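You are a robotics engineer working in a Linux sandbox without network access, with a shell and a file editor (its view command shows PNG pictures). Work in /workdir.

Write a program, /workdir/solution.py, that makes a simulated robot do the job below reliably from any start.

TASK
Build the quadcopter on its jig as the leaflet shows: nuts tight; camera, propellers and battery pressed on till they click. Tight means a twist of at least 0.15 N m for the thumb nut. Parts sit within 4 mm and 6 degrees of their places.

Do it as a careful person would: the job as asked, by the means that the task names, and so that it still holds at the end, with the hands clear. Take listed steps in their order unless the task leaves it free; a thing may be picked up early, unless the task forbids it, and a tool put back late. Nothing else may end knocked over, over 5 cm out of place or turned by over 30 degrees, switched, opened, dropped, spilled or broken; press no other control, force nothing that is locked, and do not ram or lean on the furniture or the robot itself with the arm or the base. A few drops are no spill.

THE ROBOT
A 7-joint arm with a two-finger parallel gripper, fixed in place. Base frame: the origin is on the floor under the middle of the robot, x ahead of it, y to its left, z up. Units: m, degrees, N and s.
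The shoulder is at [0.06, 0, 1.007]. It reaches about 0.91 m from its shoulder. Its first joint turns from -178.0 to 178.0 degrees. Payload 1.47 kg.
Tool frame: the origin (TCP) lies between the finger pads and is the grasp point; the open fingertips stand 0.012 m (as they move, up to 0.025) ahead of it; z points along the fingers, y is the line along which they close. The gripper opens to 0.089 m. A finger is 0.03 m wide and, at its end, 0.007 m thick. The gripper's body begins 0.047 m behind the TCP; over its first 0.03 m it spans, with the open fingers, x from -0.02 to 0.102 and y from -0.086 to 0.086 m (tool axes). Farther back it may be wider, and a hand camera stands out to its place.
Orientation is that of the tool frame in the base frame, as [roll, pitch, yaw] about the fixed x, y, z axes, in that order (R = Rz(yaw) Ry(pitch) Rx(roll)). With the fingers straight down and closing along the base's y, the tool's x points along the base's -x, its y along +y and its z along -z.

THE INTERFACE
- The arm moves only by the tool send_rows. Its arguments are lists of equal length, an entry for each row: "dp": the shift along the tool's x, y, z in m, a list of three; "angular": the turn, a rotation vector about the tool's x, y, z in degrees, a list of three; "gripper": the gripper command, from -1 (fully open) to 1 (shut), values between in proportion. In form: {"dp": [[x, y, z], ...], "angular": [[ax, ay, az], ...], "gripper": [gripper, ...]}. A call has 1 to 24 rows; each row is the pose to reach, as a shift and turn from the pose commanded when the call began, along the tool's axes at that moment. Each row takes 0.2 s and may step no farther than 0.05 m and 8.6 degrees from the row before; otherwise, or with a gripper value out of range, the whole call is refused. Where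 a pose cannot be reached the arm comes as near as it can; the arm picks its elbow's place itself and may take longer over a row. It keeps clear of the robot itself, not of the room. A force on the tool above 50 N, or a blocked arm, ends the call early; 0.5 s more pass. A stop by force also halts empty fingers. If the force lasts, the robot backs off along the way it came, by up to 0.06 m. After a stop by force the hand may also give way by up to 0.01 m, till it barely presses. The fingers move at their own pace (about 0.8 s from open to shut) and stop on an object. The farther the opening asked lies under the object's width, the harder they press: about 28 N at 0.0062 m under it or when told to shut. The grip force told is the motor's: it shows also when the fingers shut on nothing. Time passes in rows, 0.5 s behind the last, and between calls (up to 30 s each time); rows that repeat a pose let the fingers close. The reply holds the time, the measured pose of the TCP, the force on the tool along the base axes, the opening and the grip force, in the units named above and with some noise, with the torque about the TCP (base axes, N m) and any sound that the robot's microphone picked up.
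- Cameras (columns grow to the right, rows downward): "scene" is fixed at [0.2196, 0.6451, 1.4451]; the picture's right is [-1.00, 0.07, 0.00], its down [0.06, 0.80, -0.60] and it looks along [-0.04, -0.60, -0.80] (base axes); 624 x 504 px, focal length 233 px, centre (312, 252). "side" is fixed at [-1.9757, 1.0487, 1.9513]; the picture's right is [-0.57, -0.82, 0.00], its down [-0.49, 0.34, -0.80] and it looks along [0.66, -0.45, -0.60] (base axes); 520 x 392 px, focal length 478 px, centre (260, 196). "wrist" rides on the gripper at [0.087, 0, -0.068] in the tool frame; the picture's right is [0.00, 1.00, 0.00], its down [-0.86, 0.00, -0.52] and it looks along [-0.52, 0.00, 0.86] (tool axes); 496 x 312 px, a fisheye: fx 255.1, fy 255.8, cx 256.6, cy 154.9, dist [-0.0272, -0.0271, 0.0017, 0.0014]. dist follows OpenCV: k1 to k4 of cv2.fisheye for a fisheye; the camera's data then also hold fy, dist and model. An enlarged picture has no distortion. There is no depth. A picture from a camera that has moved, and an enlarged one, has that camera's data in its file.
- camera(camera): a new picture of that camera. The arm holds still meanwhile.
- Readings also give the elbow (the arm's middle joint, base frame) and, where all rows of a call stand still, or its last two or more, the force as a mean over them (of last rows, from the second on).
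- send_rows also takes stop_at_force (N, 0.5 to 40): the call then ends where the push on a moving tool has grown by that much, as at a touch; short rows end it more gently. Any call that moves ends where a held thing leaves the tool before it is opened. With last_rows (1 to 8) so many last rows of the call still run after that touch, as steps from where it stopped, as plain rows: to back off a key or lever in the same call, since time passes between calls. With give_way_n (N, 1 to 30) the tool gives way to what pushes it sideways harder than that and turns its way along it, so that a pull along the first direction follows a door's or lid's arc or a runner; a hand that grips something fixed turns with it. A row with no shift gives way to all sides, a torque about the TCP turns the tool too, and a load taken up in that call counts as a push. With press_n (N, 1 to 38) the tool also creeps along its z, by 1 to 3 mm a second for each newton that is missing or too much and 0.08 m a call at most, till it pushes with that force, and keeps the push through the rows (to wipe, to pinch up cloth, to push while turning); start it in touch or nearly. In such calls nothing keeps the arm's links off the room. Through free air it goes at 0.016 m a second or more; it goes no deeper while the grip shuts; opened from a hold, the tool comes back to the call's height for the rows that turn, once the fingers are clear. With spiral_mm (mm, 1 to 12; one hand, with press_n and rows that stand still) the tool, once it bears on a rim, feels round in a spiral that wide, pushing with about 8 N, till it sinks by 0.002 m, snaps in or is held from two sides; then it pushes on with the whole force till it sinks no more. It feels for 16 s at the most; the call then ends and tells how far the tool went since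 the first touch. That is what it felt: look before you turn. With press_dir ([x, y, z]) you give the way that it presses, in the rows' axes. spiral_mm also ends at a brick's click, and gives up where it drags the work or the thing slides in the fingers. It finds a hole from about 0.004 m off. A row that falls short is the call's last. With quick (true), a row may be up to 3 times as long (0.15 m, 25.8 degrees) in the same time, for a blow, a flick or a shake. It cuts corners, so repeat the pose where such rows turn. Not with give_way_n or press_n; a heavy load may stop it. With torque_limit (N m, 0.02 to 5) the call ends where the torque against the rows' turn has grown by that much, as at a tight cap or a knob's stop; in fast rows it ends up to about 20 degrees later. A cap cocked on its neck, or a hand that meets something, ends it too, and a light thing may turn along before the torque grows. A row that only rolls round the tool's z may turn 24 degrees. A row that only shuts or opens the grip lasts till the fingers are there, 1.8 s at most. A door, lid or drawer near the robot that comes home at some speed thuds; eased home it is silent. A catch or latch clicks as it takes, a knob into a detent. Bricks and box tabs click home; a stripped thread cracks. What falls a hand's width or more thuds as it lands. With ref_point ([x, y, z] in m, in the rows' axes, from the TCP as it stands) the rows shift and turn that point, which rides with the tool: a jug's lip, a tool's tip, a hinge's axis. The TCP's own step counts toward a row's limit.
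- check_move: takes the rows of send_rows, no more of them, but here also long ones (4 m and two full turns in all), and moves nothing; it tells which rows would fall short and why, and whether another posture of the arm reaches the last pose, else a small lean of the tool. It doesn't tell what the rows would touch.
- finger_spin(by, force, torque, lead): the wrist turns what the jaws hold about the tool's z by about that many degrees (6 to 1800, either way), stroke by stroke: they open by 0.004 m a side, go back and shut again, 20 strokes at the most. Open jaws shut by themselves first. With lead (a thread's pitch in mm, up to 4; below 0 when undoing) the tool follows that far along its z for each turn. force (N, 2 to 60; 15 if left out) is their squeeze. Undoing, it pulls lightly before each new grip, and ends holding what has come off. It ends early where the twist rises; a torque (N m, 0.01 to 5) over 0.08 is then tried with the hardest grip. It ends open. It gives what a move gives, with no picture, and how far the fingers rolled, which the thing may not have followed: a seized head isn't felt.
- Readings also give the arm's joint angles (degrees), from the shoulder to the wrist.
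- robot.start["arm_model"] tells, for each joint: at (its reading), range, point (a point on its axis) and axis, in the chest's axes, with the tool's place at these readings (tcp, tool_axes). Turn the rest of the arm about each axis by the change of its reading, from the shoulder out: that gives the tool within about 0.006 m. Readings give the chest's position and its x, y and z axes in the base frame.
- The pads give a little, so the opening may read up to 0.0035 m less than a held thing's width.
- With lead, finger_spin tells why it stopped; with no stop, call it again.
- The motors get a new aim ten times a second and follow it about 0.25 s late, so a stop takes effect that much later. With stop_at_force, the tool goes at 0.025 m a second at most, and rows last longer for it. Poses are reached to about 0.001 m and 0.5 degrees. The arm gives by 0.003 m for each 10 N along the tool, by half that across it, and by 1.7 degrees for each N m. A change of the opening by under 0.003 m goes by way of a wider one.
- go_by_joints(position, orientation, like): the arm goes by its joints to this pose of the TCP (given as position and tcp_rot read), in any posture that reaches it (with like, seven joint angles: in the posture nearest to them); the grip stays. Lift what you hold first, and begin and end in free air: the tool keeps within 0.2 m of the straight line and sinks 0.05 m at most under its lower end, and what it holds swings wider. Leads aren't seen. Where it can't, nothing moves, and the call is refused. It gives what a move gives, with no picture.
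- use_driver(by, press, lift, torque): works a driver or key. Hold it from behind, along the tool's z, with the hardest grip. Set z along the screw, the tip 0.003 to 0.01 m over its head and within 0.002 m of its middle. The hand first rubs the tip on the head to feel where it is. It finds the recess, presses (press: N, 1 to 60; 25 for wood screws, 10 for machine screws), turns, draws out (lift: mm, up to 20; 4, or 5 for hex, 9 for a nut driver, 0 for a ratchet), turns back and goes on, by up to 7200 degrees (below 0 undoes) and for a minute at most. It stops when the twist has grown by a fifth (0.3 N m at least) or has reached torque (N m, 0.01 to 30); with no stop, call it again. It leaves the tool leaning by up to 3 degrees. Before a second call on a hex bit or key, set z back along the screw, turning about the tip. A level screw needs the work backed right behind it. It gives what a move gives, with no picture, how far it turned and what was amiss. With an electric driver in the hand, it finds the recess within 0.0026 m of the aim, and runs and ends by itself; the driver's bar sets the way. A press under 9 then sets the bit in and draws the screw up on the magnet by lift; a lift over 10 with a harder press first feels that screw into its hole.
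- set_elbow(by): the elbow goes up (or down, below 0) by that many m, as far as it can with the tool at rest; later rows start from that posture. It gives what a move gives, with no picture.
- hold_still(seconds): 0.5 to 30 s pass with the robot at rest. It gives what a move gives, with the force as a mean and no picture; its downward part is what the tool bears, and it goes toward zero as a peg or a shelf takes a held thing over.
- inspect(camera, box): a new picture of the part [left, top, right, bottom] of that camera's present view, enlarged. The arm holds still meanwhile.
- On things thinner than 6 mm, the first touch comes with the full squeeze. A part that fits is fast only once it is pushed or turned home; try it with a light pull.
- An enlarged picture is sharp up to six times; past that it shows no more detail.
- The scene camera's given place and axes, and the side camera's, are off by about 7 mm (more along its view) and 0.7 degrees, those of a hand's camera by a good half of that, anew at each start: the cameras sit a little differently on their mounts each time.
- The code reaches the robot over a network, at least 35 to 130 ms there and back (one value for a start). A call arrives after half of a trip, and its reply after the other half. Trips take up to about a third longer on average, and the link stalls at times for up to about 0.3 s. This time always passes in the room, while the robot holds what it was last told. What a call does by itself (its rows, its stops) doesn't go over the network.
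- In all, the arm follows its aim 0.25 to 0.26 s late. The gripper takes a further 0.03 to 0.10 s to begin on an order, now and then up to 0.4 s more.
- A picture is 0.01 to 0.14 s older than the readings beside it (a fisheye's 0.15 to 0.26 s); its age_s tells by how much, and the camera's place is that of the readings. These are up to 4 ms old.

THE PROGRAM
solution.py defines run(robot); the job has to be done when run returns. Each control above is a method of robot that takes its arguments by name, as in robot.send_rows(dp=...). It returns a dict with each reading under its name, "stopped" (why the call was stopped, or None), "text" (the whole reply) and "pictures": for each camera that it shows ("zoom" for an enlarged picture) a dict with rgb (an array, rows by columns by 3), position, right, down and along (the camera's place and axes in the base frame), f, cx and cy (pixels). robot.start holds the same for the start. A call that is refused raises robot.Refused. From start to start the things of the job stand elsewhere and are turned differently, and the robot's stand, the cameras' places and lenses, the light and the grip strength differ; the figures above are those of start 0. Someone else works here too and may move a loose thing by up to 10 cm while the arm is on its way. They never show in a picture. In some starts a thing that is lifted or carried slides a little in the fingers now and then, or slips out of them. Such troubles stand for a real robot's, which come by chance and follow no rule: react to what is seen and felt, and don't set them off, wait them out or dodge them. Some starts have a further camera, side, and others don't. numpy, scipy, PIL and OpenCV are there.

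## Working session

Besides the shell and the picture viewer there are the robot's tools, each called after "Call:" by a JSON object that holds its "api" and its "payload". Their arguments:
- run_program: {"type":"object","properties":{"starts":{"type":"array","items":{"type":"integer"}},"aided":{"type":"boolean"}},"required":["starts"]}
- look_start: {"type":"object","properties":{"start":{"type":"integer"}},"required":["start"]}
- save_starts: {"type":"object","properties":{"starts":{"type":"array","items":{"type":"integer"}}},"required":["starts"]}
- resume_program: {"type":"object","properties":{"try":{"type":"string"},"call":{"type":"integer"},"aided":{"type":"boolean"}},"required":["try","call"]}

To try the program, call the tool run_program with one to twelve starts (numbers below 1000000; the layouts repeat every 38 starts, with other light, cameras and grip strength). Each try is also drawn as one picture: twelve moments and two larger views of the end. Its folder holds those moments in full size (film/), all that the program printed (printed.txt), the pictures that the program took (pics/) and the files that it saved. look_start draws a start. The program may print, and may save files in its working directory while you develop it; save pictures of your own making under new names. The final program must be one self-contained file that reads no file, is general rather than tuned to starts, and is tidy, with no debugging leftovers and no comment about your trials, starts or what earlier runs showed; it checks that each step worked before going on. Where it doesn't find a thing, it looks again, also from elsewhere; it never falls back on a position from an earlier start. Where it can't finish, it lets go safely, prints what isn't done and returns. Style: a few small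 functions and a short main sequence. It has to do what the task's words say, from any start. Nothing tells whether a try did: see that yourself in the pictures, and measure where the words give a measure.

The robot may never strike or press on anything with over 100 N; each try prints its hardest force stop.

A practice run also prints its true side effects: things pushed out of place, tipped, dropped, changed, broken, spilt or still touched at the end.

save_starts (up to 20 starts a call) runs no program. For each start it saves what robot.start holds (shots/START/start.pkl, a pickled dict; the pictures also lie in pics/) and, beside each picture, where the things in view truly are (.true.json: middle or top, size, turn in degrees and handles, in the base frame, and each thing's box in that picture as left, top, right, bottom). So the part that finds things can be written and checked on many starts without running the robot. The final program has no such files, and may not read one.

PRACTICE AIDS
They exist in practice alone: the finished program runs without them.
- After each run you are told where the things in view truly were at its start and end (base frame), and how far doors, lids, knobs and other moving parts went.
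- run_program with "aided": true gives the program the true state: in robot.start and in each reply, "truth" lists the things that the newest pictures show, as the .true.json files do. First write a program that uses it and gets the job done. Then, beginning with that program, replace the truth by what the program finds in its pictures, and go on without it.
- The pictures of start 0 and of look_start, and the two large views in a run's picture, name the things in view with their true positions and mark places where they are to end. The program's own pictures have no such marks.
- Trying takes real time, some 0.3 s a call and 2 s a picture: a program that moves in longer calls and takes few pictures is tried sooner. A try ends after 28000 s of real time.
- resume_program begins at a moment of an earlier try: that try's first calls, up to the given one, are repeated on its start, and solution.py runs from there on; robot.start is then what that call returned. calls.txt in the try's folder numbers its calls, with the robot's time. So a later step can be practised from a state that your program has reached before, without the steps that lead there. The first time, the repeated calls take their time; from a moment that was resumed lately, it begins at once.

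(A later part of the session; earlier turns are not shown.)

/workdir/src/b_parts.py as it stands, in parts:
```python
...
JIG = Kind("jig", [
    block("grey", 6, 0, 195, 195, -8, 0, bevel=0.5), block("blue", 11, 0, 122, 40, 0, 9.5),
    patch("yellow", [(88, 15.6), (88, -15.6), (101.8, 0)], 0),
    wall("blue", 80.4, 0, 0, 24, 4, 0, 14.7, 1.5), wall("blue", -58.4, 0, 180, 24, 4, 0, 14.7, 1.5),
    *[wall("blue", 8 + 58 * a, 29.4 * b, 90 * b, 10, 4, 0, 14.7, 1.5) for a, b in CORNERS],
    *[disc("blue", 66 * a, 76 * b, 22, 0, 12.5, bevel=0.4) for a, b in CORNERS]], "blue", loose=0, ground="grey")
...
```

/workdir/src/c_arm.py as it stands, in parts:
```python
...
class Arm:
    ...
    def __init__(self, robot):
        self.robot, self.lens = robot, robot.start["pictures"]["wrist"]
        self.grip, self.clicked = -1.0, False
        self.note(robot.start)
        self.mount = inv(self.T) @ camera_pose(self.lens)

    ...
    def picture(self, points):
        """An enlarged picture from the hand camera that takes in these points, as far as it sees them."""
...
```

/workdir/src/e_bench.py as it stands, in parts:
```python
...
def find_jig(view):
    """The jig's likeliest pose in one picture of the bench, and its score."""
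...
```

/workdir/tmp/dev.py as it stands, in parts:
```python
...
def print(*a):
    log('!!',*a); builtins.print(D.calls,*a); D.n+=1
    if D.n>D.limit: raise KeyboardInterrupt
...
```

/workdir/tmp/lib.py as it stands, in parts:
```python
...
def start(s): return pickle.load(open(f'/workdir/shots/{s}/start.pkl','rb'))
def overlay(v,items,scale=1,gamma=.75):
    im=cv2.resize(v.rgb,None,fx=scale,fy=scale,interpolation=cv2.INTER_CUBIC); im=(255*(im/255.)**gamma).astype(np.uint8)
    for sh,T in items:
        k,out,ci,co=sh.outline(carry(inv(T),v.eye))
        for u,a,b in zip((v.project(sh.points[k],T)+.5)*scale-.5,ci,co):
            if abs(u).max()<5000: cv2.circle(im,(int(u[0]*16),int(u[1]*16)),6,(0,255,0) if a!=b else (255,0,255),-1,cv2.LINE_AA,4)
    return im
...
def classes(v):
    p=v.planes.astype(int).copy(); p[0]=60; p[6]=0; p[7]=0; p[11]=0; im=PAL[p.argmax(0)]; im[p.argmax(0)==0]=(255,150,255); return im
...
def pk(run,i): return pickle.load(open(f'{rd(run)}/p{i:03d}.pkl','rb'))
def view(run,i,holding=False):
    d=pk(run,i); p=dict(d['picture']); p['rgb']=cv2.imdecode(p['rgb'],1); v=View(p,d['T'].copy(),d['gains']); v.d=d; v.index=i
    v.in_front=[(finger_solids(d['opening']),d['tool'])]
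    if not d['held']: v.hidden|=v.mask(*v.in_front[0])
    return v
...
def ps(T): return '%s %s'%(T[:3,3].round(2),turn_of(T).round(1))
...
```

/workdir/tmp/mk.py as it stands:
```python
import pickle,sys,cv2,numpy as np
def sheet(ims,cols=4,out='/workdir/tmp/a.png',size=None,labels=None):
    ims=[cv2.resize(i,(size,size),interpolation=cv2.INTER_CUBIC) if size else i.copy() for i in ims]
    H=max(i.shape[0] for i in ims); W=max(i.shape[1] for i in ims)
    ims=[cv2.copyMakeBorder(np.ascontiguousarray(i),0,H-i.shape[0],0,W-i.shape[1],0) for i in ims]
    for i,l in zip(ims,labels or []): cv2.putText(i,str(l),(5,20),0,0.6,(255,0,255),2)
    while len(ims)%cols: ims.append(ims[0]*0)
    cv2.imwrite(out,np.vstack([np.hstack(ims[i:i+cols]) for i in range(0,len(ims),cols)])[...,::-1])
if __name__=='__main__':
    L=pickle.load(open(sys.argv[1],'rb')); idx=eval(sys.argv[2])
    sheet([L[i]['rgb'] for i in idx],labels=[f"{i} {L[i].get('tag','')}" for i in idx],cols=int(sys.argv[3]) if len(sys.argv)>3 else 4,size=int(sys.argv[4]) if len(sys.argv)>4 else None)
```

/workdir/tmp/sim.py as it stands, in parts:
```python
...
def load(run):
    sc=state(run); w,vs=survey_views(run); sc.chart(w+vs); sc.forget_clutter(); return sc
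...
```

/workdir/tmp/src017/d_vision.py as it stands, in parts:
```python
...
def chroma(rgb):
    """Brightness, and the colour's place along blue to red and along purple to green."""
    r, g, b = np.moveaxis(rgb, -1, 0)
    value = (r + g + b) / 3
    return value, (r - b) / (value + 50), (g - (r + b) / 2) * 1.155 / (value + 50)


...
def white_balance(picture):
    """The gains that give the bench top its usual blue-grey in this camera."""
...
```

```bash
cd /workdir && cat src/d_vision.py; cat tmp/lib.py
```

```text
# ---------------------------------------------------------------- seeing

HUES = {"red": (-23, 9, 0.35), "orange": (1, 8, 0.45), "gold": (15, 5, 0.4), "brass": (20, 11, 0.35),
        "yellow": (23, 7, 0.4), "green": (110, 24, 0.22), "teal": (148, 9, 0.4), "blue": (182, 11, 0.4),
        "purple": (235, 22, 0.2)}
UNSURE = 90
RANDOM = np.random.default_rng(0)


def ramp(x, zero, one):
    return np.clip((x - zero) / (one - zero), 0, 1)


def chroma(rgb):
    """Brightness, and the colour's place along blue to red and along purple to green."""
    r, g, b = np.moveaxis(rgb, -1, 0)
    value = (r + g + b) / 3
    return value, (r - b) / (value + 50), (g - (r + b) / 2) * 1.155 / (value + 50)


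def colour_planes(rgb):
    """How well each pixel fits each of the colours, from 0 to 255."""
    value, warm, green = chroma(rgb)
    strength, hue = np.hypot(warm, green), np.degrees(np.arctan2(green, warm))
    shade = 1 + 0.7 * ramp(value, 110, 30)
    plain = ramp(np.abs(green - 0.02), 0.14, 0.09)

    def band(low, high):
        return plain * ramp(warm / shade, low - 0.02, low + 0.02) * ramp(warm / shade, high + 0.02, high - 0.02)

    planes = {"any": value / 255,
              "table": band(-0.28, -0.112) * ramp(value, 20, 35),
              "tan": band(0.11, 0.27) * ramp(value, 25, 45),
              "black": np.maximum(band(-0.112, 0.13) * ramp(value, 125, 60), ramp(value, 25, 15) * ramp(strength, 0.4, 0.25)),
              "grey": band(-0.112, 0.06) * ramp(value, 30, 60),
              "white": band(-0.07, 0.125) * ramp(value, 60, 110),
              "steel": band(-0.12, 0.13),
              "navy": ramp(value, 100, 50) * ramp(warm, 0.05, -0.1)}
    for name, (middle, width, least) in HUES.items():
        planes[name] = ramp(np.abs(wrap(hue - middle)), width + 5, width - 2) * ramp(strength, least - 0.1, least + 0.1)
    return (np.array([planes[name] for name in COLOURS]) * 255).astype(np.uint8)


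def white_balance(picture):
    """The gains that give the bench top its usual blue-grey in this camera."""
    rgb = picture["rgb"].reshape(-1, 3).astype(np.float32)
    value, warm, green = chroma(rgb)
    top = rgb[(warm > -0.32) & (warm < -0.105) & (np.abs(green - 0.02) < 0.08) & (value > 70) & (value < 160)]
    if len(top) < 200:
        return np.ones(3, np.float32)
    gains = np.array([0.86, 1.02, 1.12], np.float32) / np.median(top / top.mean(1, keepdims=True), axis=0)
    return gains / gains.mean()


class View:
    """A picture without distortion, and where it was taken from."""

    def __init__(self, picture, T, gains):
        self.T, self.gains, self.f, self.centre = T, gains, picture["f"], np.array([picture["cx"], picture["cy"]]) - 0.5
        rgb = cv2.GaussianBlur(picture["rgb"].astype(np.float32), (0, 0), 0.7) * gains
        self.planes = colour_planes(rgb)
        self.rgb = np.clip(rgb + 0.5, 0, 255).astype(np.uint8)
        self.size = np.array(self.rgb.shape[1::-1])
        self.hidden = np.pad(np.zeros(self.size[::-1] - 4, bool), 2, constant_values=True)
        self.eye, self.in_front, self.claims = self.T[:3, 3], [], {}

    def project(self, points, T=np.eye(4)):
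        seen = carry((inv(self.T) @ T).astype(np.asarray(points).dtype), points)
        return seen[..., :2] * (self.f / np.maximum(seen[..., 2:], 5)) + self.centre.astype(seen.dtype)

    def rays(self, pixels):
        return unit(np.column_stack([(pixels - self.centre) / self.f, np.ones(len(pixels))])) @ self.T[:3, :3].T

    def cells(self, pixels):
        x, y = np.moveaxis((pixels + 0.5).astype(np.int32), -1, 0)
        return np.clip(y, 0, self.size[1] - 1), np.clip(x, 0, self.size[0] - 1)

    def shows(self, points):
        return ~self.hidden[self.cells(self.project(points))]

    def mask(self, solids, T, grow=2):
        mask = np.zeros(self.size[::-1], np.uint8)
        for solid in solids:
            hull = cv2.convexHull(np.clip(self.project(solid.corners, T), -9999, 9999).round().astype(np.int32))
            cv2.fillConvexPoly(mask, hull, 1)
        return cv2.dilate(mask, np.ones((2 * grow + 1,) * 2, np.uint8)) > 0

    def claim(self, thing):
        """The pixels that this thing accounts for."""
        key = thing.kind.name, thing.T.tobytes()
        if key not in self.claims:
            self.claims[key] = False
            if self.shows(thing.skin).any():
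                for colour in {s.colour for s in thing.shape.solids} - {"any", "tan", thing.kind.ground}:
                    solids = [s for s in thing.shape.solids if s.colour == colour]
                    self.claims[key] |= self.mask(solids, thing.T, 3) & (self.planes[COLOURS.index(colour)] > 25)
        return self.claims[key]

    def unexplained(self, things):
        """The colour planes, with what is hidden or belongs to these things marked as unsure."""
        taken = self.hidden.copy()
        for thing in things:
            taken |= self.claim(thing)
        planes = self.planes.copy()
        np.copyto(planes[1:], UNSURE, where=taken)
        return planes


def likeness(shape, poses, view, planes, count=96):
    """For each pose, how well the shape's colour borders agree with the picture, from 0 to 1."""
    eyes = np.einsum("nji,nj->ni", poses[:, :3, :3], view.eye - poses[:, :3, 3])
    ways = shape.pairs_from(eyes)
    y, x = view.cells(view.project(shape.pairs[ways, :, :count].reshape(len(poses), -1, 3), poses))
    cell = (y * view.size[0] + x).reshape(len(poses), 2, count)
    fit = planes.ravel()[cell + shape.pair_colours[ways, None, :count] * planes[0].size] / np.float32(255)
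    value = planes.ravel()[cell].astype(np.float32)
    contrast = np.minimum(np.abs(value[:, 0] - value[:, 1]) * 4 / (value[:, 0] + 30), 1)
    return np.mean(fit[:, 0] * (0.25 + 0.75 * np.maximum(1 - fit[:, 1], 0.8 * contrast)), 1)


def jiggled(poses, middle, eye, size, free):
    """Poses shaken about the shape's middle, most of all along the line of sight."""
    count, centres = len(poses), carry(poses, middle)
    size = size * RANDOM.uniform(0.2, 1.3, (count, 1))
    shift = RANDOM.normal(size=(count, 3)) * size * [1, 1, 0]
    shift += unit(centres - eye) * RANDOM.normal(size=(count, 1)) * size * free[0]
    turn = RANDOM.normal(size=(count, 3)) * size * free[1:]
    return pose(centres + shift, turn) @ shifted(poses, -centres)


def climb(score, T, middle, eye, size, free, rounds=9):
    """The best pose near T by a shrinking random search, and its score."""
    poses = T[None]
    for k in range(rounds):
        trial = jiggled(poses[RANDOM.integers(len(poses), size=160)], middle, eye, size * 0.8 ** k, free)
        poses = np.concatenate([poses, trial])
        scores = score(poses)
        order = np.argsort(-scores)[:8]
        poses = poses[order]
    return poses[0], scores[order[0]]


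def find_edges(shape, T, view, reach, others):
    """Where the picture's edges lie beside the shape's: points, image normals, offsets in pixels and weights."""
    k, out, inside, outside = shape.outline(carry(inv(T), view.eye))
    points = carry(T, shape.points[k])
    seen = view.shows(points)
    for solids, frame in others:
        to = carry(inv(frame), points) - carry(inv(frame), view.eye)
        seen &= first_hit(solids, carry(inv(frame), view.eye), unit(to))[0] > np.linalg.norm(to, axis=1) - 1.5
    k, out, inside, outside, points = k[seen], out[seen], inside[seen], outside[seen], points[seen]
    if not len(k):
        return points, np.zeros((0, 2)), np.zeros(0), np.zeros(0)
    pixels = view.project(points)
    normals = unit(view.project(shape.points[k] + 0.1 * shape.along[k], T) - pixels)[:, ::-1] * [1, -1]
    normals *= np.sign(np.sum(normals * (view.project(shape.points[k] + 0.1 * out, T) - pixels), 1))[:, None]
    steps = np.arange(-reach - 4, reach + 5)
    line = (pixels[:, None] + steps[:, None] * normals[:, None]).astype(np.float32)
    rgb = cv2.remap(view.rgb.astype(np.float32), line, None, cv2.INTER_LINEAR, borderMode=cv2.BORDER_REPLICATE)
    slope = np.linalg.norm(rgb[:, 4:-2] - rgb[:, 2:-4], axis=2)
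    before, here, after = slope[:, :-2], slope[:, 1:-1], slope[:, 2:]
    fit = view.planes[(inside[:, None], *view.cells(line))] / 255
    inner, outer = (fit[:, :-8] + fit[:, 1:-7] + fit[:, 2:-6]) / 3, (fit[:, 8:] + fit[:, 7:-1]) / 2
    strength = here / (rgb[:, 4:-4].mean(2) + 30) * (here >= before) * (here > after)
    merit = np.sqrt(ramp(strength, 0.03, 0.5)) * (0.1 + 0.9 * inner) * (1 - 0.5 * outer * (inside != outside)[:, None])
    best = np.arange(len(k)), np.argmax(merit * np.exp(-(steps[4:-4] / (reach + 1)) ** 2), 1)
    a, b, c = before[best], here[best], after[best]
    offsets = steps[4:-4][best[1]] + np.clip(0.5 * (a - c) / np.minimum(a - 2 * b + c, -1e-6), -1, 1)
    return points, normals, offsets, merit[best] * np.where(inside == outside, 0.5, 1)


def refine(shape, T, views, spread, others=(), prior=None, pivot=None, reaches=(10, 7, 5, 3, 2, 2), mount=1e-4):
    """Fit the pose to the edges in the views, and tell what share of the edges was found.

    It may stray from the prior by about spread (shifts and turns, in the pivot's axes). With a mount of some
    millimetres, the camera's place on the hand is fitted too and the views are moved with it."""
    prior = T if prior is None else prior
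    pivot = at(*carry(T, shape.middle)) if pivot is None else pivot
    nudges = pose(np.eye(6)[:, :3] * 1e-3, np.eye(6)[:, 3:] * 1e-3)
    firmness = np.diag(1 / np.array([*spread, *[mount] * 3, *[mount / 5] * 3]) ** 2)
    for reach in reaches:
        rows = []
        for view in views:
            points, normals, offset, merit = find_edges(shape, T, view, reach, [*others, *view.in_front])
            moves = np.concatenate([pivot @ nudges @ inv(pivot), view.T @ inv(nudges) @ inv(view.T)])
            slopes = np.sum((view.project(points, moves) - view.project(points)) * normals, 2).T * 1e3
            error = 0.4 + 0.08 * view.f / np.linalg.norm(pivot[:3, 3] - view.eye)
            rows.append((slopes, offset, merit, merit * 60 / max(len(merit), 100) / error ** 2))
        J, offset, merit, weight = (np.concatenate(column) for column in zip(*rows))
        drift = inv(pivot) @ T @ inv(prior) @ pivot
        drift, step = np.concatenate([drift[:3, 3], turn_of(drift), np.zeros(6)]), np.zeros(12)
        for _ in range(6):
            trust = weight / (1 + ((offset - J @ step) / (0.35 * reach)) ** 2) ** 2
            step = np.linalg.solve(J.T @ (J * trust[:, None]) + firmness + np.eye(12) * 0.02,
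                                   J.T @ (trust * offset) - firmness @ drift)
        T = pivot @ pose(step[:3], step[3:6]) @ inv(pivot) @ T
        for view in views if mount > 0.1 else ():
            view.T[:] = view.T @ pose(step[6:9], step[9:])
    found = (np.abs(offset - J @ step) < 1.8) * np.minimum(merit * 5, 1)
    return T, found.sum() / max(len(found), 20)


def guesses(kind, view, pixels, ground, count):
    """Random resting poses that put a point of the kind's key colour on one of the pixels."""
    solids = [s for s in kind.shape.solids if s.colour == kind.key]
    ends = np.vstack([s.corners[RANDOM.integers(len(s.corners), size=(40, 2))] for s in solids])
    ends = ends[RANDOM.integers(len(ends), size=count)]
    marks = ends[:, 0] + (ends[:, 1] - ends[:, 0]) * RANDOM.random((count, 1))
    rests = np.array([shifted(R, -UP * carry(R, kind.shape.corners)[:, 2].min()) for R in kind.rests])
    loose = RANDOM.random((count, 1)) ** 2 * kind.loose
    poses = (pose(turn=RANDOM.normal(size=(count, 3)) * loose * [18, 18, 0])
             @ pose(turn=np.outer(RANDOM.uniform(0, 360, count), UP)) @ rests[RANDOM.integers(len(rests), size=count)])
    marks = carry(poses, marks[:, None])[:, 0]
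    rays, spots = view.rays(pixels[RANDOM.integers(len(pixels), size=count)]), view.eye[None]
    for _ in range(2):
        height = ground(spots) + np.maximum(marks[:, 2], 0) + 12 * loose[:, 0]
        spots = view.eye + rays * ((height - view.eye[2]) / np.minimum(rays[:, 2], -0.1))[:, None]
    return shifted(poses, spots - marks)


def distinct(kind, poses, scores, count):
    """The best poses that differ from each other, with their scores."""
    order = np.argsort(-scores)[:12 * count]
    poses, scores = poses[order], scores[order]
    marks = carry(poses[:, None] @ kind.twins[::max(len(kind.twins) // 6, 1)], np.array([kind.shape.low, kind.shape.high]))
    chosen, free = [], np.ones(len(poses), bool)
    while free.any() and len(chosen) < count:
        chosen.append(np.argmax(free))
        free &= np.linalg.norm(marks - marks[chosen[-1], 0], axis=3).max(2).min(1) > 0.3 * kind.shape.radius
    return poses[chosen], scores[chosen]


def best_guesses(kind, view, planes, pixels, ground, count):
    """A few different poses that fit these pixels best, with their scores."""
    def score(poses, samples):
        return np.concatenate([likeness(kind.shape, poses[k:k + 2000], view, planes, samples)
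                               for k in range(0, len(poses), 2000)]) - kind.unrest(poses)

    poses = guesses(kind, view, pixels, ground, count)
    poses = poses[np.argsort(-score(poses, 16))[:count // 8]]
    poses, scores = distinct(kind, poses, score(poses, 48), 48)
    free = (1, 2, 2, 2) if kind.loose else (4, 0, 0, 0.6)
    for size in (4, 3, 2.5, 2, 1.5):
        trials = np.concatenate([poses, jiggled(np.tile(poses, (24, 1, 1)), kind.shape.middle, view.eye, size, free)])
        scores = score(trials, 48).reshape(25, -1)
        poses = trials[np.argmax(scores, 0) * len(poses) + np.arange(len(poses))]
    return list(zip(*distinct(kind, poses, score(poses, 96), 4)[::-1]))


def key_pixels(kind, planes, most=1e9):
    """The pixels in patches of the kind's key colour; large patches are thinned out to this many."""
    mask = cv2.morphologyEx((planes[COLOURS.index(kind.key)] > 140).astype(np.uint8), cv2.MORPH_OPEN, np.ones((2, 2)))
    _, labels, stats, _ = cv2.connectedComponentsWithStats(mask)
    return np.argwhere(mask * RANDOM.random(mask.shape) > np.maximum(1 - most / stats[labels, 4], 0))[:, ::-1]
import pickle,sys,time,os
sys.path.insert(0,'/workdir/tmp')
from mk import sheet
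for _f in ('a_geom','b_parts','c_arm','d_vision','e_bench','f_grips','g_hands','h_job'):
    if os.path.exists(f'/workdir/src/{_f}.py'): exec(compile(open(f'/workdir/src/{_f}.py').read(),_f,'exec'))
np.set_printoptions(precision=2,suppress=True,linewidth=150)
STARTS=(0,1,2,4,5,6,7,8,9,10,11)
def pics(s): return pickle.load(open(f'/workdir/runs/008_start{s}/log.pkl','rb'))
def start(s): return pickle.load(open(f'/workdir/shots/{s}/start.pkl','rb'))
def overlay(v,items,scale=1,gamma=.75):
    im=cv2.resize(v.rgb,None,fx=scale,fy=scale,interpolation=cv2.INTER_CUBIC); im=(255*(im/255.)**gamma).astype(np.uint8)
    for sh,T in items:
        k,out,ci,co=sh.outline(carry(inv(T),v.eye))
        for u,a,b in zip((v.project(sh.points[k],T)+.5)*scale-.5,ci,co):
            if abs(u).max()<5000: cv2.circle(im,(int(u[0]*16),int(u[1]*16)),6,(0,255,0) if a!=b else (255,0,255),-1,cv2.LINE_AA,4)
    return im
PAL=np.array([(0,0,0),(90,120,150),(190,170,110),(30,30,30),(150,150,150),(255,255,255),(0,0,0),(0,0,80),(255,0,0),(255,120,0),(200,150,0),(0,0,0),(255,255,0),(0,200,0),(0,200,200),(0,60,255),(160,0,255)],np.uint8)
def classes(v):
    p=v.planes.astype(int).copy(); p[0]=60; p[6]=0; p[7]=0; p[11]=0; im=PAL[p.argmax(0)]; im[p.argmax(0)==0]=(255,150,255); return im
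KINDS={k.name:k for k in [JIG,*CARDS,*SEARCH_ORDER]}
def rd(run): return run if '/' in run else '/workdir/runs/'+run
def pk(run,i): return pickle.load(open(f'{rd(run)}/p{i:03d}.pkl','rb'))
def view(run,i,holding=False):
    d=pk(run,i); p=dict(d['picture']); p['rgb']=cv2.imdecode(p['rgb'],1); v=View(p,d['T'].copy(),d['gains']); v.d=d; v.index=i
    v.in_front=[(finger_solids(d['opening']),d['tool'])]
    if not d['held']: v.hidden|=v.mask(*v.in_front[0])
    return v
def state(run,name='C',things=None):
    st=pickle.load(open(f'{rd(run)}/state{name}.pkl','rb')); sc=Scene.__new__(Scene); sc.things=[]
    for n,T,l,p in things or st['things']: t=Thing(KINDS[n],T,l); t.parked=p; sc.things.append(t)
    sc.jig=sc.things[0]; sc.table=sc.jig.T[2,3]-8; sc.backdrop=Relief(st['frame'],st['heights'].astype(np.float32)); sc.clear=Relief(st['frame'],st['clear'].astype(np.float32)); sc.bare=Relief(st['frame'],0*sc.clear.heights); sc.st=st; sc.reserve()
    return sc
def ps(T): return '%s %s'%(T[:3,3].round(2),turn_of(T).round(1))
def gs(g):
    if not g: return 'None'
    h,l=heading_and_lean(g.G); pl=(pose(turn=(0,0,-h))@pose(l))[:3,3]
    return 'w%.0f m%.2f drop%.1f pitch%.0f roll%.0f tip%s'%(g.faces.width,g.merit,g.drop,pl[1],pl[0],carry(g.G,(0,0,tip_reach(g.faces.width))).round(1))
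```

View /workdir/runs/018_start12/pics/006_zoom.png

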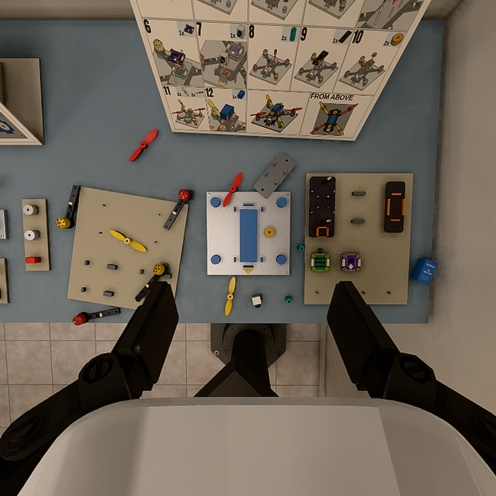

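```bash
cd /workdir && cat > tmp/t1.py <<'E'
exec(open('/workdir/tmp/lib.py').read())
ims=[]
for i in (2,4):
    v=view('018_start12',i); print(v.gains, v.T[:3,3])
    rgb=cv2.imdecode(pk('018_start12',i)['picture']['rgb'],1).astype(np.float32)
    for nm,(y,x) in dict(table=(160,100),jig=(240,222),blue=(235,248),tan=(280,380),floor=(350,30)).items():
        c=rgb[y-2:y+3,x-2:x+3].mean((0,1)); print(nm,c,np.round(chroma(c),3),np.round(chroma(c*v.gains),3))
    T,s=find_jig(v); print(s,ps(T)); ims+=[overlay(v,[(JIG.shape,T)]),classes(v)]
cv2.imwrite('tmp/a.png',np.hstack(ims[:2])[...,::-1])
E
python tmp/t1.py
```

```text
[1. 1. 1.] [ 424.74  430.59 1225.91]
table [102.12 107.16 106.4 ] [105.23  -0.03   0.02] [105.23  -0.03   0.02]
jig [213.16 198.68 187.08] [199.64   0.1   -0.01] [199.64   0.1   -0.01]
blue [ 54.84  85.64 122.48] [87.65 -0.49 -0.03] [87.65 -0.49 -0.03]
tan [106.8   90.24  63.8 ] [86.95  0.31  0.04] [86.95  0.31  0.04]
floor [150.32 131.92 116.36] [132.87   0.19  -0.01] [132.87   0.19  -0.01]
0.32370913 [309.63 394.72 752.99] [  -0.    -0.  -138.2]
[1. 1. 1.] [ 424.1   429.87 1223.69]
table [116.8  121.8  121.52] [120.04  -0.03   0.02] [120.04  -0.03   0.02]
jig [241.64 225.36 212.16] [226.39   0.11  -0.01] [226.39   0.11  -0.01]
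blue [ 64.88  98.44 139.64] [100.99  -0.5   -0.03] [100.99  -0.5   -0.03]
tan [121.76 103.44  73.12] [99.44  0.32  0.05] [99.44  0.32  0.05]
floor [172.52 152.68 135.08] [153.43   0.18  -0.01] [153.43   0.18  -0.01]
0.35474935 [290.12 393.17 717.98] [  -0.   -0. -139.]
```

View /workdir/tmp/a.png

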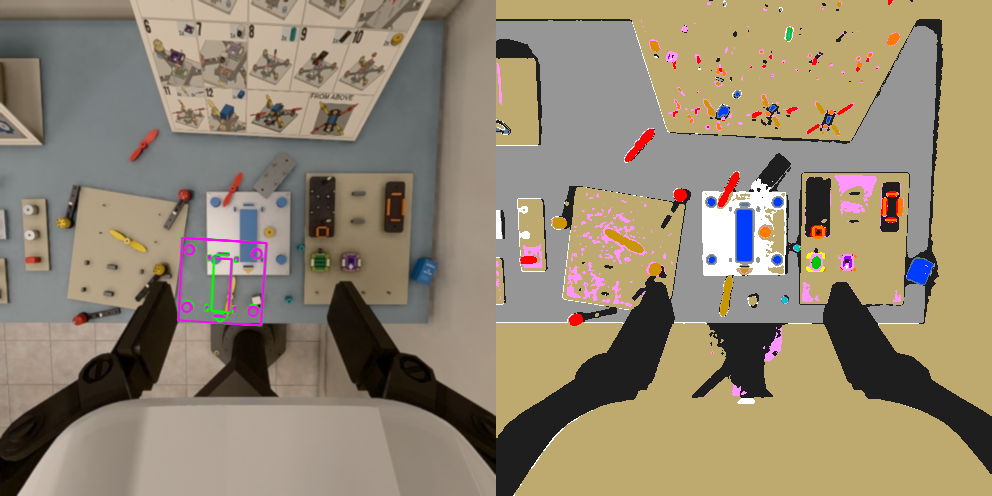

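Call:
{"api": "save_starts", "payload": {"starts": [38,39,40,41,42,43,44,45,46,47,48,49,50,51,52,53,54,55,56,57]}}

```text
shots/38: start.pkl, pics/000_scene.true.json, pics/000_wrist.true.json, pics/000_side.true.json
shots/39: start.pkl, pics/000_scene.true.json, pics/000_wrist.true.json, pics/000_side.true.json
shots/40: start.pkl, pics/000_scene.true.json, pics/000_wrist.true.json, pics/000_side.true.json
shots/41: start.pkl, pics/000_scene.true.json, pics/000_wrist.true.json, pics/000_side.true.json
shots/42: start.pkl, pics/000_scene.true.json, pics/000_wrist.true.json, pics/000_side.true.json
shots/43: start.pkl, pics/000_scene.true.json, pics/000_wrist.true.json, pics/000_side.true.json
shots/44: start.pkl, pics/000_scene.true.json, pics/000_wrist.true.json, pics/000_side.true.json
shots/45: start.pkl, pics/000_scene.true.json, pics/000_wrist.true.json, pics/000_side.true.json
shots/46: start.pkl, pics/000_scene.true.json, pics/000_wrist.true.json, pics/000_side.true.json
shots/47: start.pkl, pics/000_scene.true.json, pics/000_wrist.true.json, pics/000_side.true.json
shots/48: start.pkl, pics/000_scene.true.json, pics/000_wrist.true.json, pics/000_side.true.json
shots/49: start.pkl, pics/000_scene.true.json, pics/000_wrist.true.json, pics/000_side.true.json
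shots/50: start.pkl, pics/000_scene.true.json, pics/000_wrist.true.json, pics/000_side.true.json
shots/51: start.pkl, pics/000_scene.true.json, pics/000_wrist.true.json, pics/000_side.true.json
shots/52: start.pkl, pics/000_scene.true.json, pics/000_wrist.true.json, pics/000_side.true.json
shots/53: start.pkl, pics/000_scene.true.json, pics/000_wrist.true.json, pics/000_side.true.json
shots/54: start.pkl, pics/000_scene.true.json, pics/000_wrist.true.json, pics/000_side.true.json
shots/55: start.pkl, pics/000_scene.true.json, pics/000_wrist.true.json, pics/000_side.true.json
shots/56: start.pkl, pics/000_scene.true.json, pics/000_wrist.true.json, pics/000_side.true.json
shots/57: start.pkl, pics/000_scene.true.json, pics/000_wrist.true.json, pics/000_side.true.json
```

```bash
cd /workdir && ls shots; ls shots/38 shots/38/pics
```

```text
0
1
10
11
12
13
14
15
16
17
18
19
2
3
38
39
4
40
41
42
43
44
45
46
47
48
49
5
50
51
52
53
54
55
56
57
6
7
8
9
shots/38:
pics
start.pkl

shots/38/pics:
000_scene.json
000_scene.png
000_scene.true.json
000_side.json
000_side.png
000_side.true.json
000_wrist.json
000_wrist.png
000_wrist.true.json
```

```bash
cd /workdir && cat > tmp/t2.py <<'E'
exec(open('/workdir/tmp/lib.py').read())
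import json
S=[*range(20),*range(38,58)]
print(json.load(open('shots/38/pics/000_scene.true.json')).__class__)
t=json.load(open('shots/38/pics/000_scene.true.json'))
print([(x['name'],x['centre']) for x in (t['things'] if isinstance(t,dict) else t)])
ims=[]
for s in S:
    im=start(s)['pictures']['wrist']['rgb']; im=cv2.resize(im,None,fx=.4,fy=.4,interpolation=cv2.INTER_AREA).copy(); cv2.putText(im,str(s),(3,14),0,.5,(255,0,255),1); ims.append(im)
cv2.imwrite('tmp/a.png',np.vstack([np.hstack(ims[k:k+8]) for k in range(0,40,8)])[...,::-1])
E
python tmp/t2.py
```

```text
<class 'dict'>
[('bottom plate', [0.621, 0.249, 0.779]), ('red motor arm', [0.331, 0.684, 0.758]), ('yellow motor arm', [0.399, 0.577, 0.757]), ('yellow motor arm', [0.073, 0.479, 0.764]), ('red motor arm', [0.282, 0.272, 0.756]), ('spacer sleeve', [0.447, 0.225, 0.76]), ('spacer sleeve', [0.766, 0.074, 0.752]), ('clamp plate', [0.682, 0.188, 0.766]), ('speed controller board', [0.534, 0.165, 0.756]), ('flight controller board', [0.581, 0.11, 0.756]), ('top plate', [0.738, 0.132, 0.759]), ('red propeller', [0.321, 0.235, 0.746]), ('yellow propeller', [0.412, 0.635, 0.746]), ('yellow propeller', [0.261, 0.579, 0.75]), ('red propeller', [0.072, 0.448, 0.744]), ('thumb nut', [0.403, 0.34, 0.754])]
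```

View /workdir/tmp/a.png

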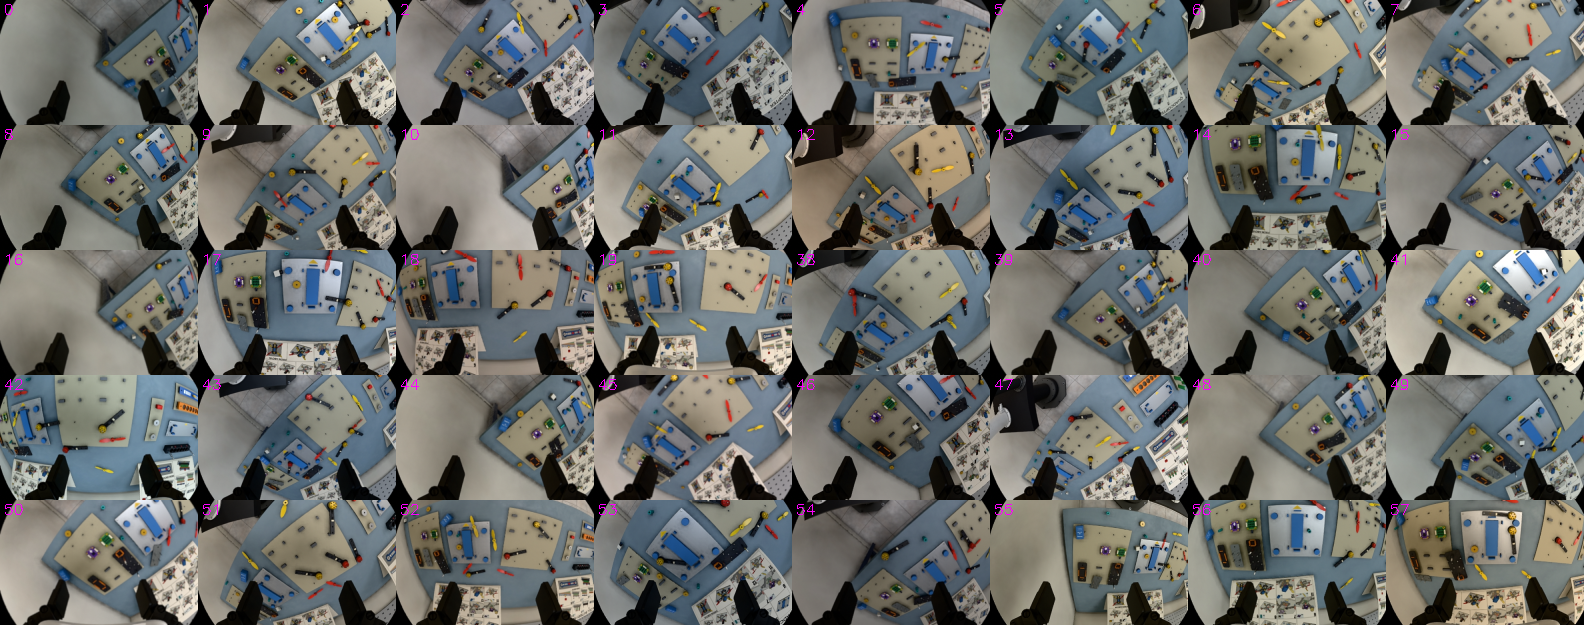

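```bash
cd /workdir && cat > tmp/t3.py <<'E'
exec(open('/workdir/tmp/lib.py').read())
import glob
def wb2(picture):
    rgb = cv2.GaussianBlur(picture["rgb"], (0, 0), 1.2).reshape(-1, 3).astype(np.float32)
    value, warm, green = chroma(rgb)
    plain = (warm > -0.42) & (np.abs(green - 0.02) < 0.12) & (value > 60) & (value < 170)
    middle = np.percentile(warm[plain], 5)
    for _ in range(6):
        top = plain & (np.abs(warm - middle) < 0.06)
        middle = np.median(warm[top])
    gains = np.array([0.86, 1.02, 1.12], np.float32) / np.median(rgb[top] / value[top, None], axis=0)
    return gains / gains.mean(), top.reshape(picture['rgb'].shape[:2]), middle, np.median(green[top])
S=[*range(20),*range(38,58)]
ims=[]
for s in S:
    o='%d'%s
    for c in ('scene','wrist'):
        p=start(s)['pictures'][c]; g,top,m,gr=wb2(p); g0=white_balance(p)
        o+=' | %s m%.3f g%.3f %s share%.2f dold %.3f'%(c,m,gr,g,top.mean(),np.abs(g-g0).max())
        if c=='scene':
            im=np.clip(p['rgb']*g,0,255).astype(np.uint8); im[top]=(im[top]*.5+(0,127,0)); im=cv2.resize(im,None,fx=.32,fy=.32,interpolation=cv2.INTER_AREA); cv2.putText(im,str(s),(3,14),0,.5,(255,0,255),1); ims.append(im)
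    print(o)
cv2.imwrite('tmp/a.png',np.vstack([np.hstack(ims[k:k+8]) for k in range(0,40,8)])[...,::-1])
E
python tmp/t3.py
```

```text
0 | scene m-0.246 g0.026 [1.06 0.99 0.95] share0.13 dold 0.000 | wrist m-0.227 g0.032 [1.06 0.99 0.96] share0.10 dold 0.001
1 | scene m-0.178 g0.021 [0.99 1.   1.01] share0.14 dold 0.000 | wrist m-0.177 g0.022 [0.99 1.   1.  ] share0.20 dold 0.001
2 | scene m-0.189 g0.003 [1.   1.02 0.99] share0.16 dold 0.000 | wrist m-0.221 g-0.007 [1.02 1.02 0.96] share0.20 dold 0.000
3 | scene m-0.183 g0.010 [0.99 1.01 0.99] share0.15 dold 0.001 | wrist m-0.249 g0.013 [1.06 1.   0.94] share0.24 dold 0.003
4 | scene m-0.175 g0.007 [0.98 1.02 1.  ] share0.13 dold 0.001 | wrist m-0.187 g0.007 [1.   1.01 0.99] share0.23 dold 0.000
5 | scene m-0.248 g0.025 [1.06 0.99 0.95] share0.15 dold 0.002 | wrist m-0.253 g0.039 [1.07 0.98 0.95] share0.24 dold 0.001
6 | scene m-0.161 g0.038 [0.99 0.99 1.02] share0.20 dold 0.000 | wrist m-0.124 g0.037 [0.96 0.99 1.05] share0.26 dold 0.002
7 | scene m-0.128 g0.027 [0.96 1.   1.04] share0.23 dold 0.001 | wrist m-0.176 g0.019 [0.99 1.   1.  ] share0.25 dold 0.000
8 | scene m-0.237 g0.049 [1.06 0.97 0.97] share0.16 dold 0.000 | wrist m-0.206 g0.038 [1.03 0.98 0.98] share0.14 dold 0.001
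9 | scene m-0.159 g0.022 [0.98 1.   1.01] share0.20 dold 0.001 | wrist m-0.145 g0.020 [0.97 1.   1.02] share0.23 dold 0.001
10 | scene m-0.180 g0.003 [0.99 1.02 1.  ] share0.12 dold 0.000 | wrist m-0.187 g0.007 [0.99 1.02 0.99] share0.09 dold 0.000
11 | scene m-0.157 g0.010 [0.98 1.01 1.01] share0.21 dold 0.001 | wrist m-0.175 g0.016 [0.99 1.01 1.  ] share0.27 dold 0.000
12 | scene m-0.134 g0.011 [0.96 1.01 1.03] share0.15 dold 0.001 | wrist m-0.033 g0.021 [0.89 1.   1.1 ] share0.23 dold 0.109
13 | scene m-0.241 g0.012 [1.04 1.   0.95] share0.25 dold 0.000 | wrist m-0.261 g0.010 [1.06 1.   0.94] share0.25 dold 0.003
14 | scene m-0.120 g0.035 [0.96 0.99 1.05] share0.16 dold 0.002 | wrist m-0.179 g0.037 [1.01 0.99 1.  ] share0.22 dold 0.000
15 | scene m-0.214 g0.006 [1.01 1.01 0.97] share0.15 dold 0.000 | wrist m-0.200 g0.012 [1.01 1.01 0.98] share0.15 dold 0.001
16 | scene m-0.219 g0.033 [1.03 0.99 0.98] share0.12 dold 0.000 | wrist m-0.166 g0.028 [0.99 1.   1.01] share0.10 dold 0.001
17 | scene m-0.225 g0.014 [1.03 1.   0.96] share0.17 dold 0.000 | wrist m-0.221 g0.012 [1.03 1.01 0.97] share0.27 dold 0.000
18 | scene m-0.223 g0.017 [1.03 1.   0.97] share0.14 dold 0.000 | wrist m-0.134 g0.007 [0.96 1.02 1.02] share0.30 dold 0.001
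19 | scene m-0.175 g0.022 [0.99 1.   1.01] share0.15 dold 0.001 | wrist m-0.135 g0.018 [0.96 1.01 1.03] share0.30 dold 0.001
38 | scene m-0.200 g0.017 [1.01 1.01 0.99] share0.23 dold 0.000 | wrist m-0.216 g0.017 [1.03 1.   0.97] share0.26 dold 0.001
39 | scene m-0.171 g0.017 [0.99 1.01 1.  ] share0.12 dold 0.000 | wrist m-0.177 g0.018 [1. 1. 1.] share0.15 dold 0.001
40 | scene m-0.215 g0.033 [1.03 0.99 0.98] share0.10 dold 0.000 | wrist m-0.197 g0.029 [1.02 0.99 0.99] share0.15 dold 0.001
41 | scene m-0.173 g0.029 [1. 1. 1.] share0.12 dold 0.001 | wrist m-0.172 g0.031 [0.99 1.   1.01] share0.20 dold 0.003
42 | scene m-0.190 g0.017 [1.   1.01 0.99] share0.16 dold 0.001 | wrist m-0.275 g0.029 [1.07 0.99 0.94] share0.35 dold 0.002
43 | scene m-0.284 g0.012 [1.09 1.   0.91] share0.24 dold 0.004 | wrist m-0.268 g0.011 [1.07 1.   0.93] share0.22 dold 0.003
44 | scene m-0.176 g0.004 [0.99 1.02 0.99] share0.13 dold 0.001 | wrist m-0.164 g0.027 [0.99 1.   1.01] share0.11 dold 0.002
45 | scene m-0.213 g0.000 [1.03 1.02 0.96] share0.20 dold 0.001 | wrist m-0.182 g-0.003 [0.99 1.02 0.99] share0.25 dold 0.000
46 | scene m-0.159 g0.017 [0.98 1.01 1.01] share0.18 dold 0.000 | wrist m-0.193 g0.013 [1.02 1.01 0.97] share0.16 dold 0.002
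47 | scene m-0.175 g0.006 [0.98 1.02 1.  ] share0.16 dold 0.001 | wrist m-0.199 g0.012 [1.   1.01 0.99] share0.24 dold 0.000
48 | scene m-0.112 g0.017 [0.95 1.01 1.05] share0.12 dold 0.005 | wrist m-0.173 g0.028 [1. 1. 1.] share0.12 dold 0.001
49 | scene m-0.146 g0.028 [0.97 1.   1.03] share0.17 dold 0.001 | wrist m-0.234 g0.025 [1.04 0.99 0.96] share0.21 dold 0.001
50 | scene m-0.204 g0.014 [1.01 1.01 0.98] share0.20 dold 0.000 | wrist m-0.176 g0.017 [0.99 1.01 1.  ] share0.18 dold 0.001
51 | scene m-0.194 g0.019 [1.01 1.   0.99] share0.30 dold 0.000 | wrist m-0.148 g0.020 [0.97 1.01 1.02] share0.29 dold 0.001
52 | scene m-0.155 g0.030 [0.98 1.   1.02] share0.11 dold 0.001 | wrist m-0.118 g0.023 [0.95 1.   1.04] share0.30 dold 0.003
53 | scene m-0.318 g0.000 [1.1 1.  0.9] share0.24 dold 0.023 | wrist m-0.256 g0.011 [1.06 1.   0.93] share0.26 dold 0.004
54 | scene m-0.212 g0.007 [1.02 1.01 0.97] share0.18 dold 0.001 | wrist m-0.181 g0.004 [1.   1.02 0.98] share0.19 dold 0.002
55 | scene m-0.101 g0.041 [0.94 0.99 1.07] share0.15 dold 0.009 | wrist m-0.108 g0.043 [0.96 0.99 1.06] share0.20 dold 0.007
56 | scene m-0.202 g0.041 [1.03 0.98 0.99] share0.16 dold 0.000 | wrist m-0.188 g0.039 [1.02 0.99 1.  ] share0.22 dold 0.000
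57 | scene m-0.121 g0.058 [0.97 0.98 1.06] share0.16 dold 0.001 | wrist m-0.020 g0.042 [0.89 0.99 1.12] share0.26 dold 0.149
```

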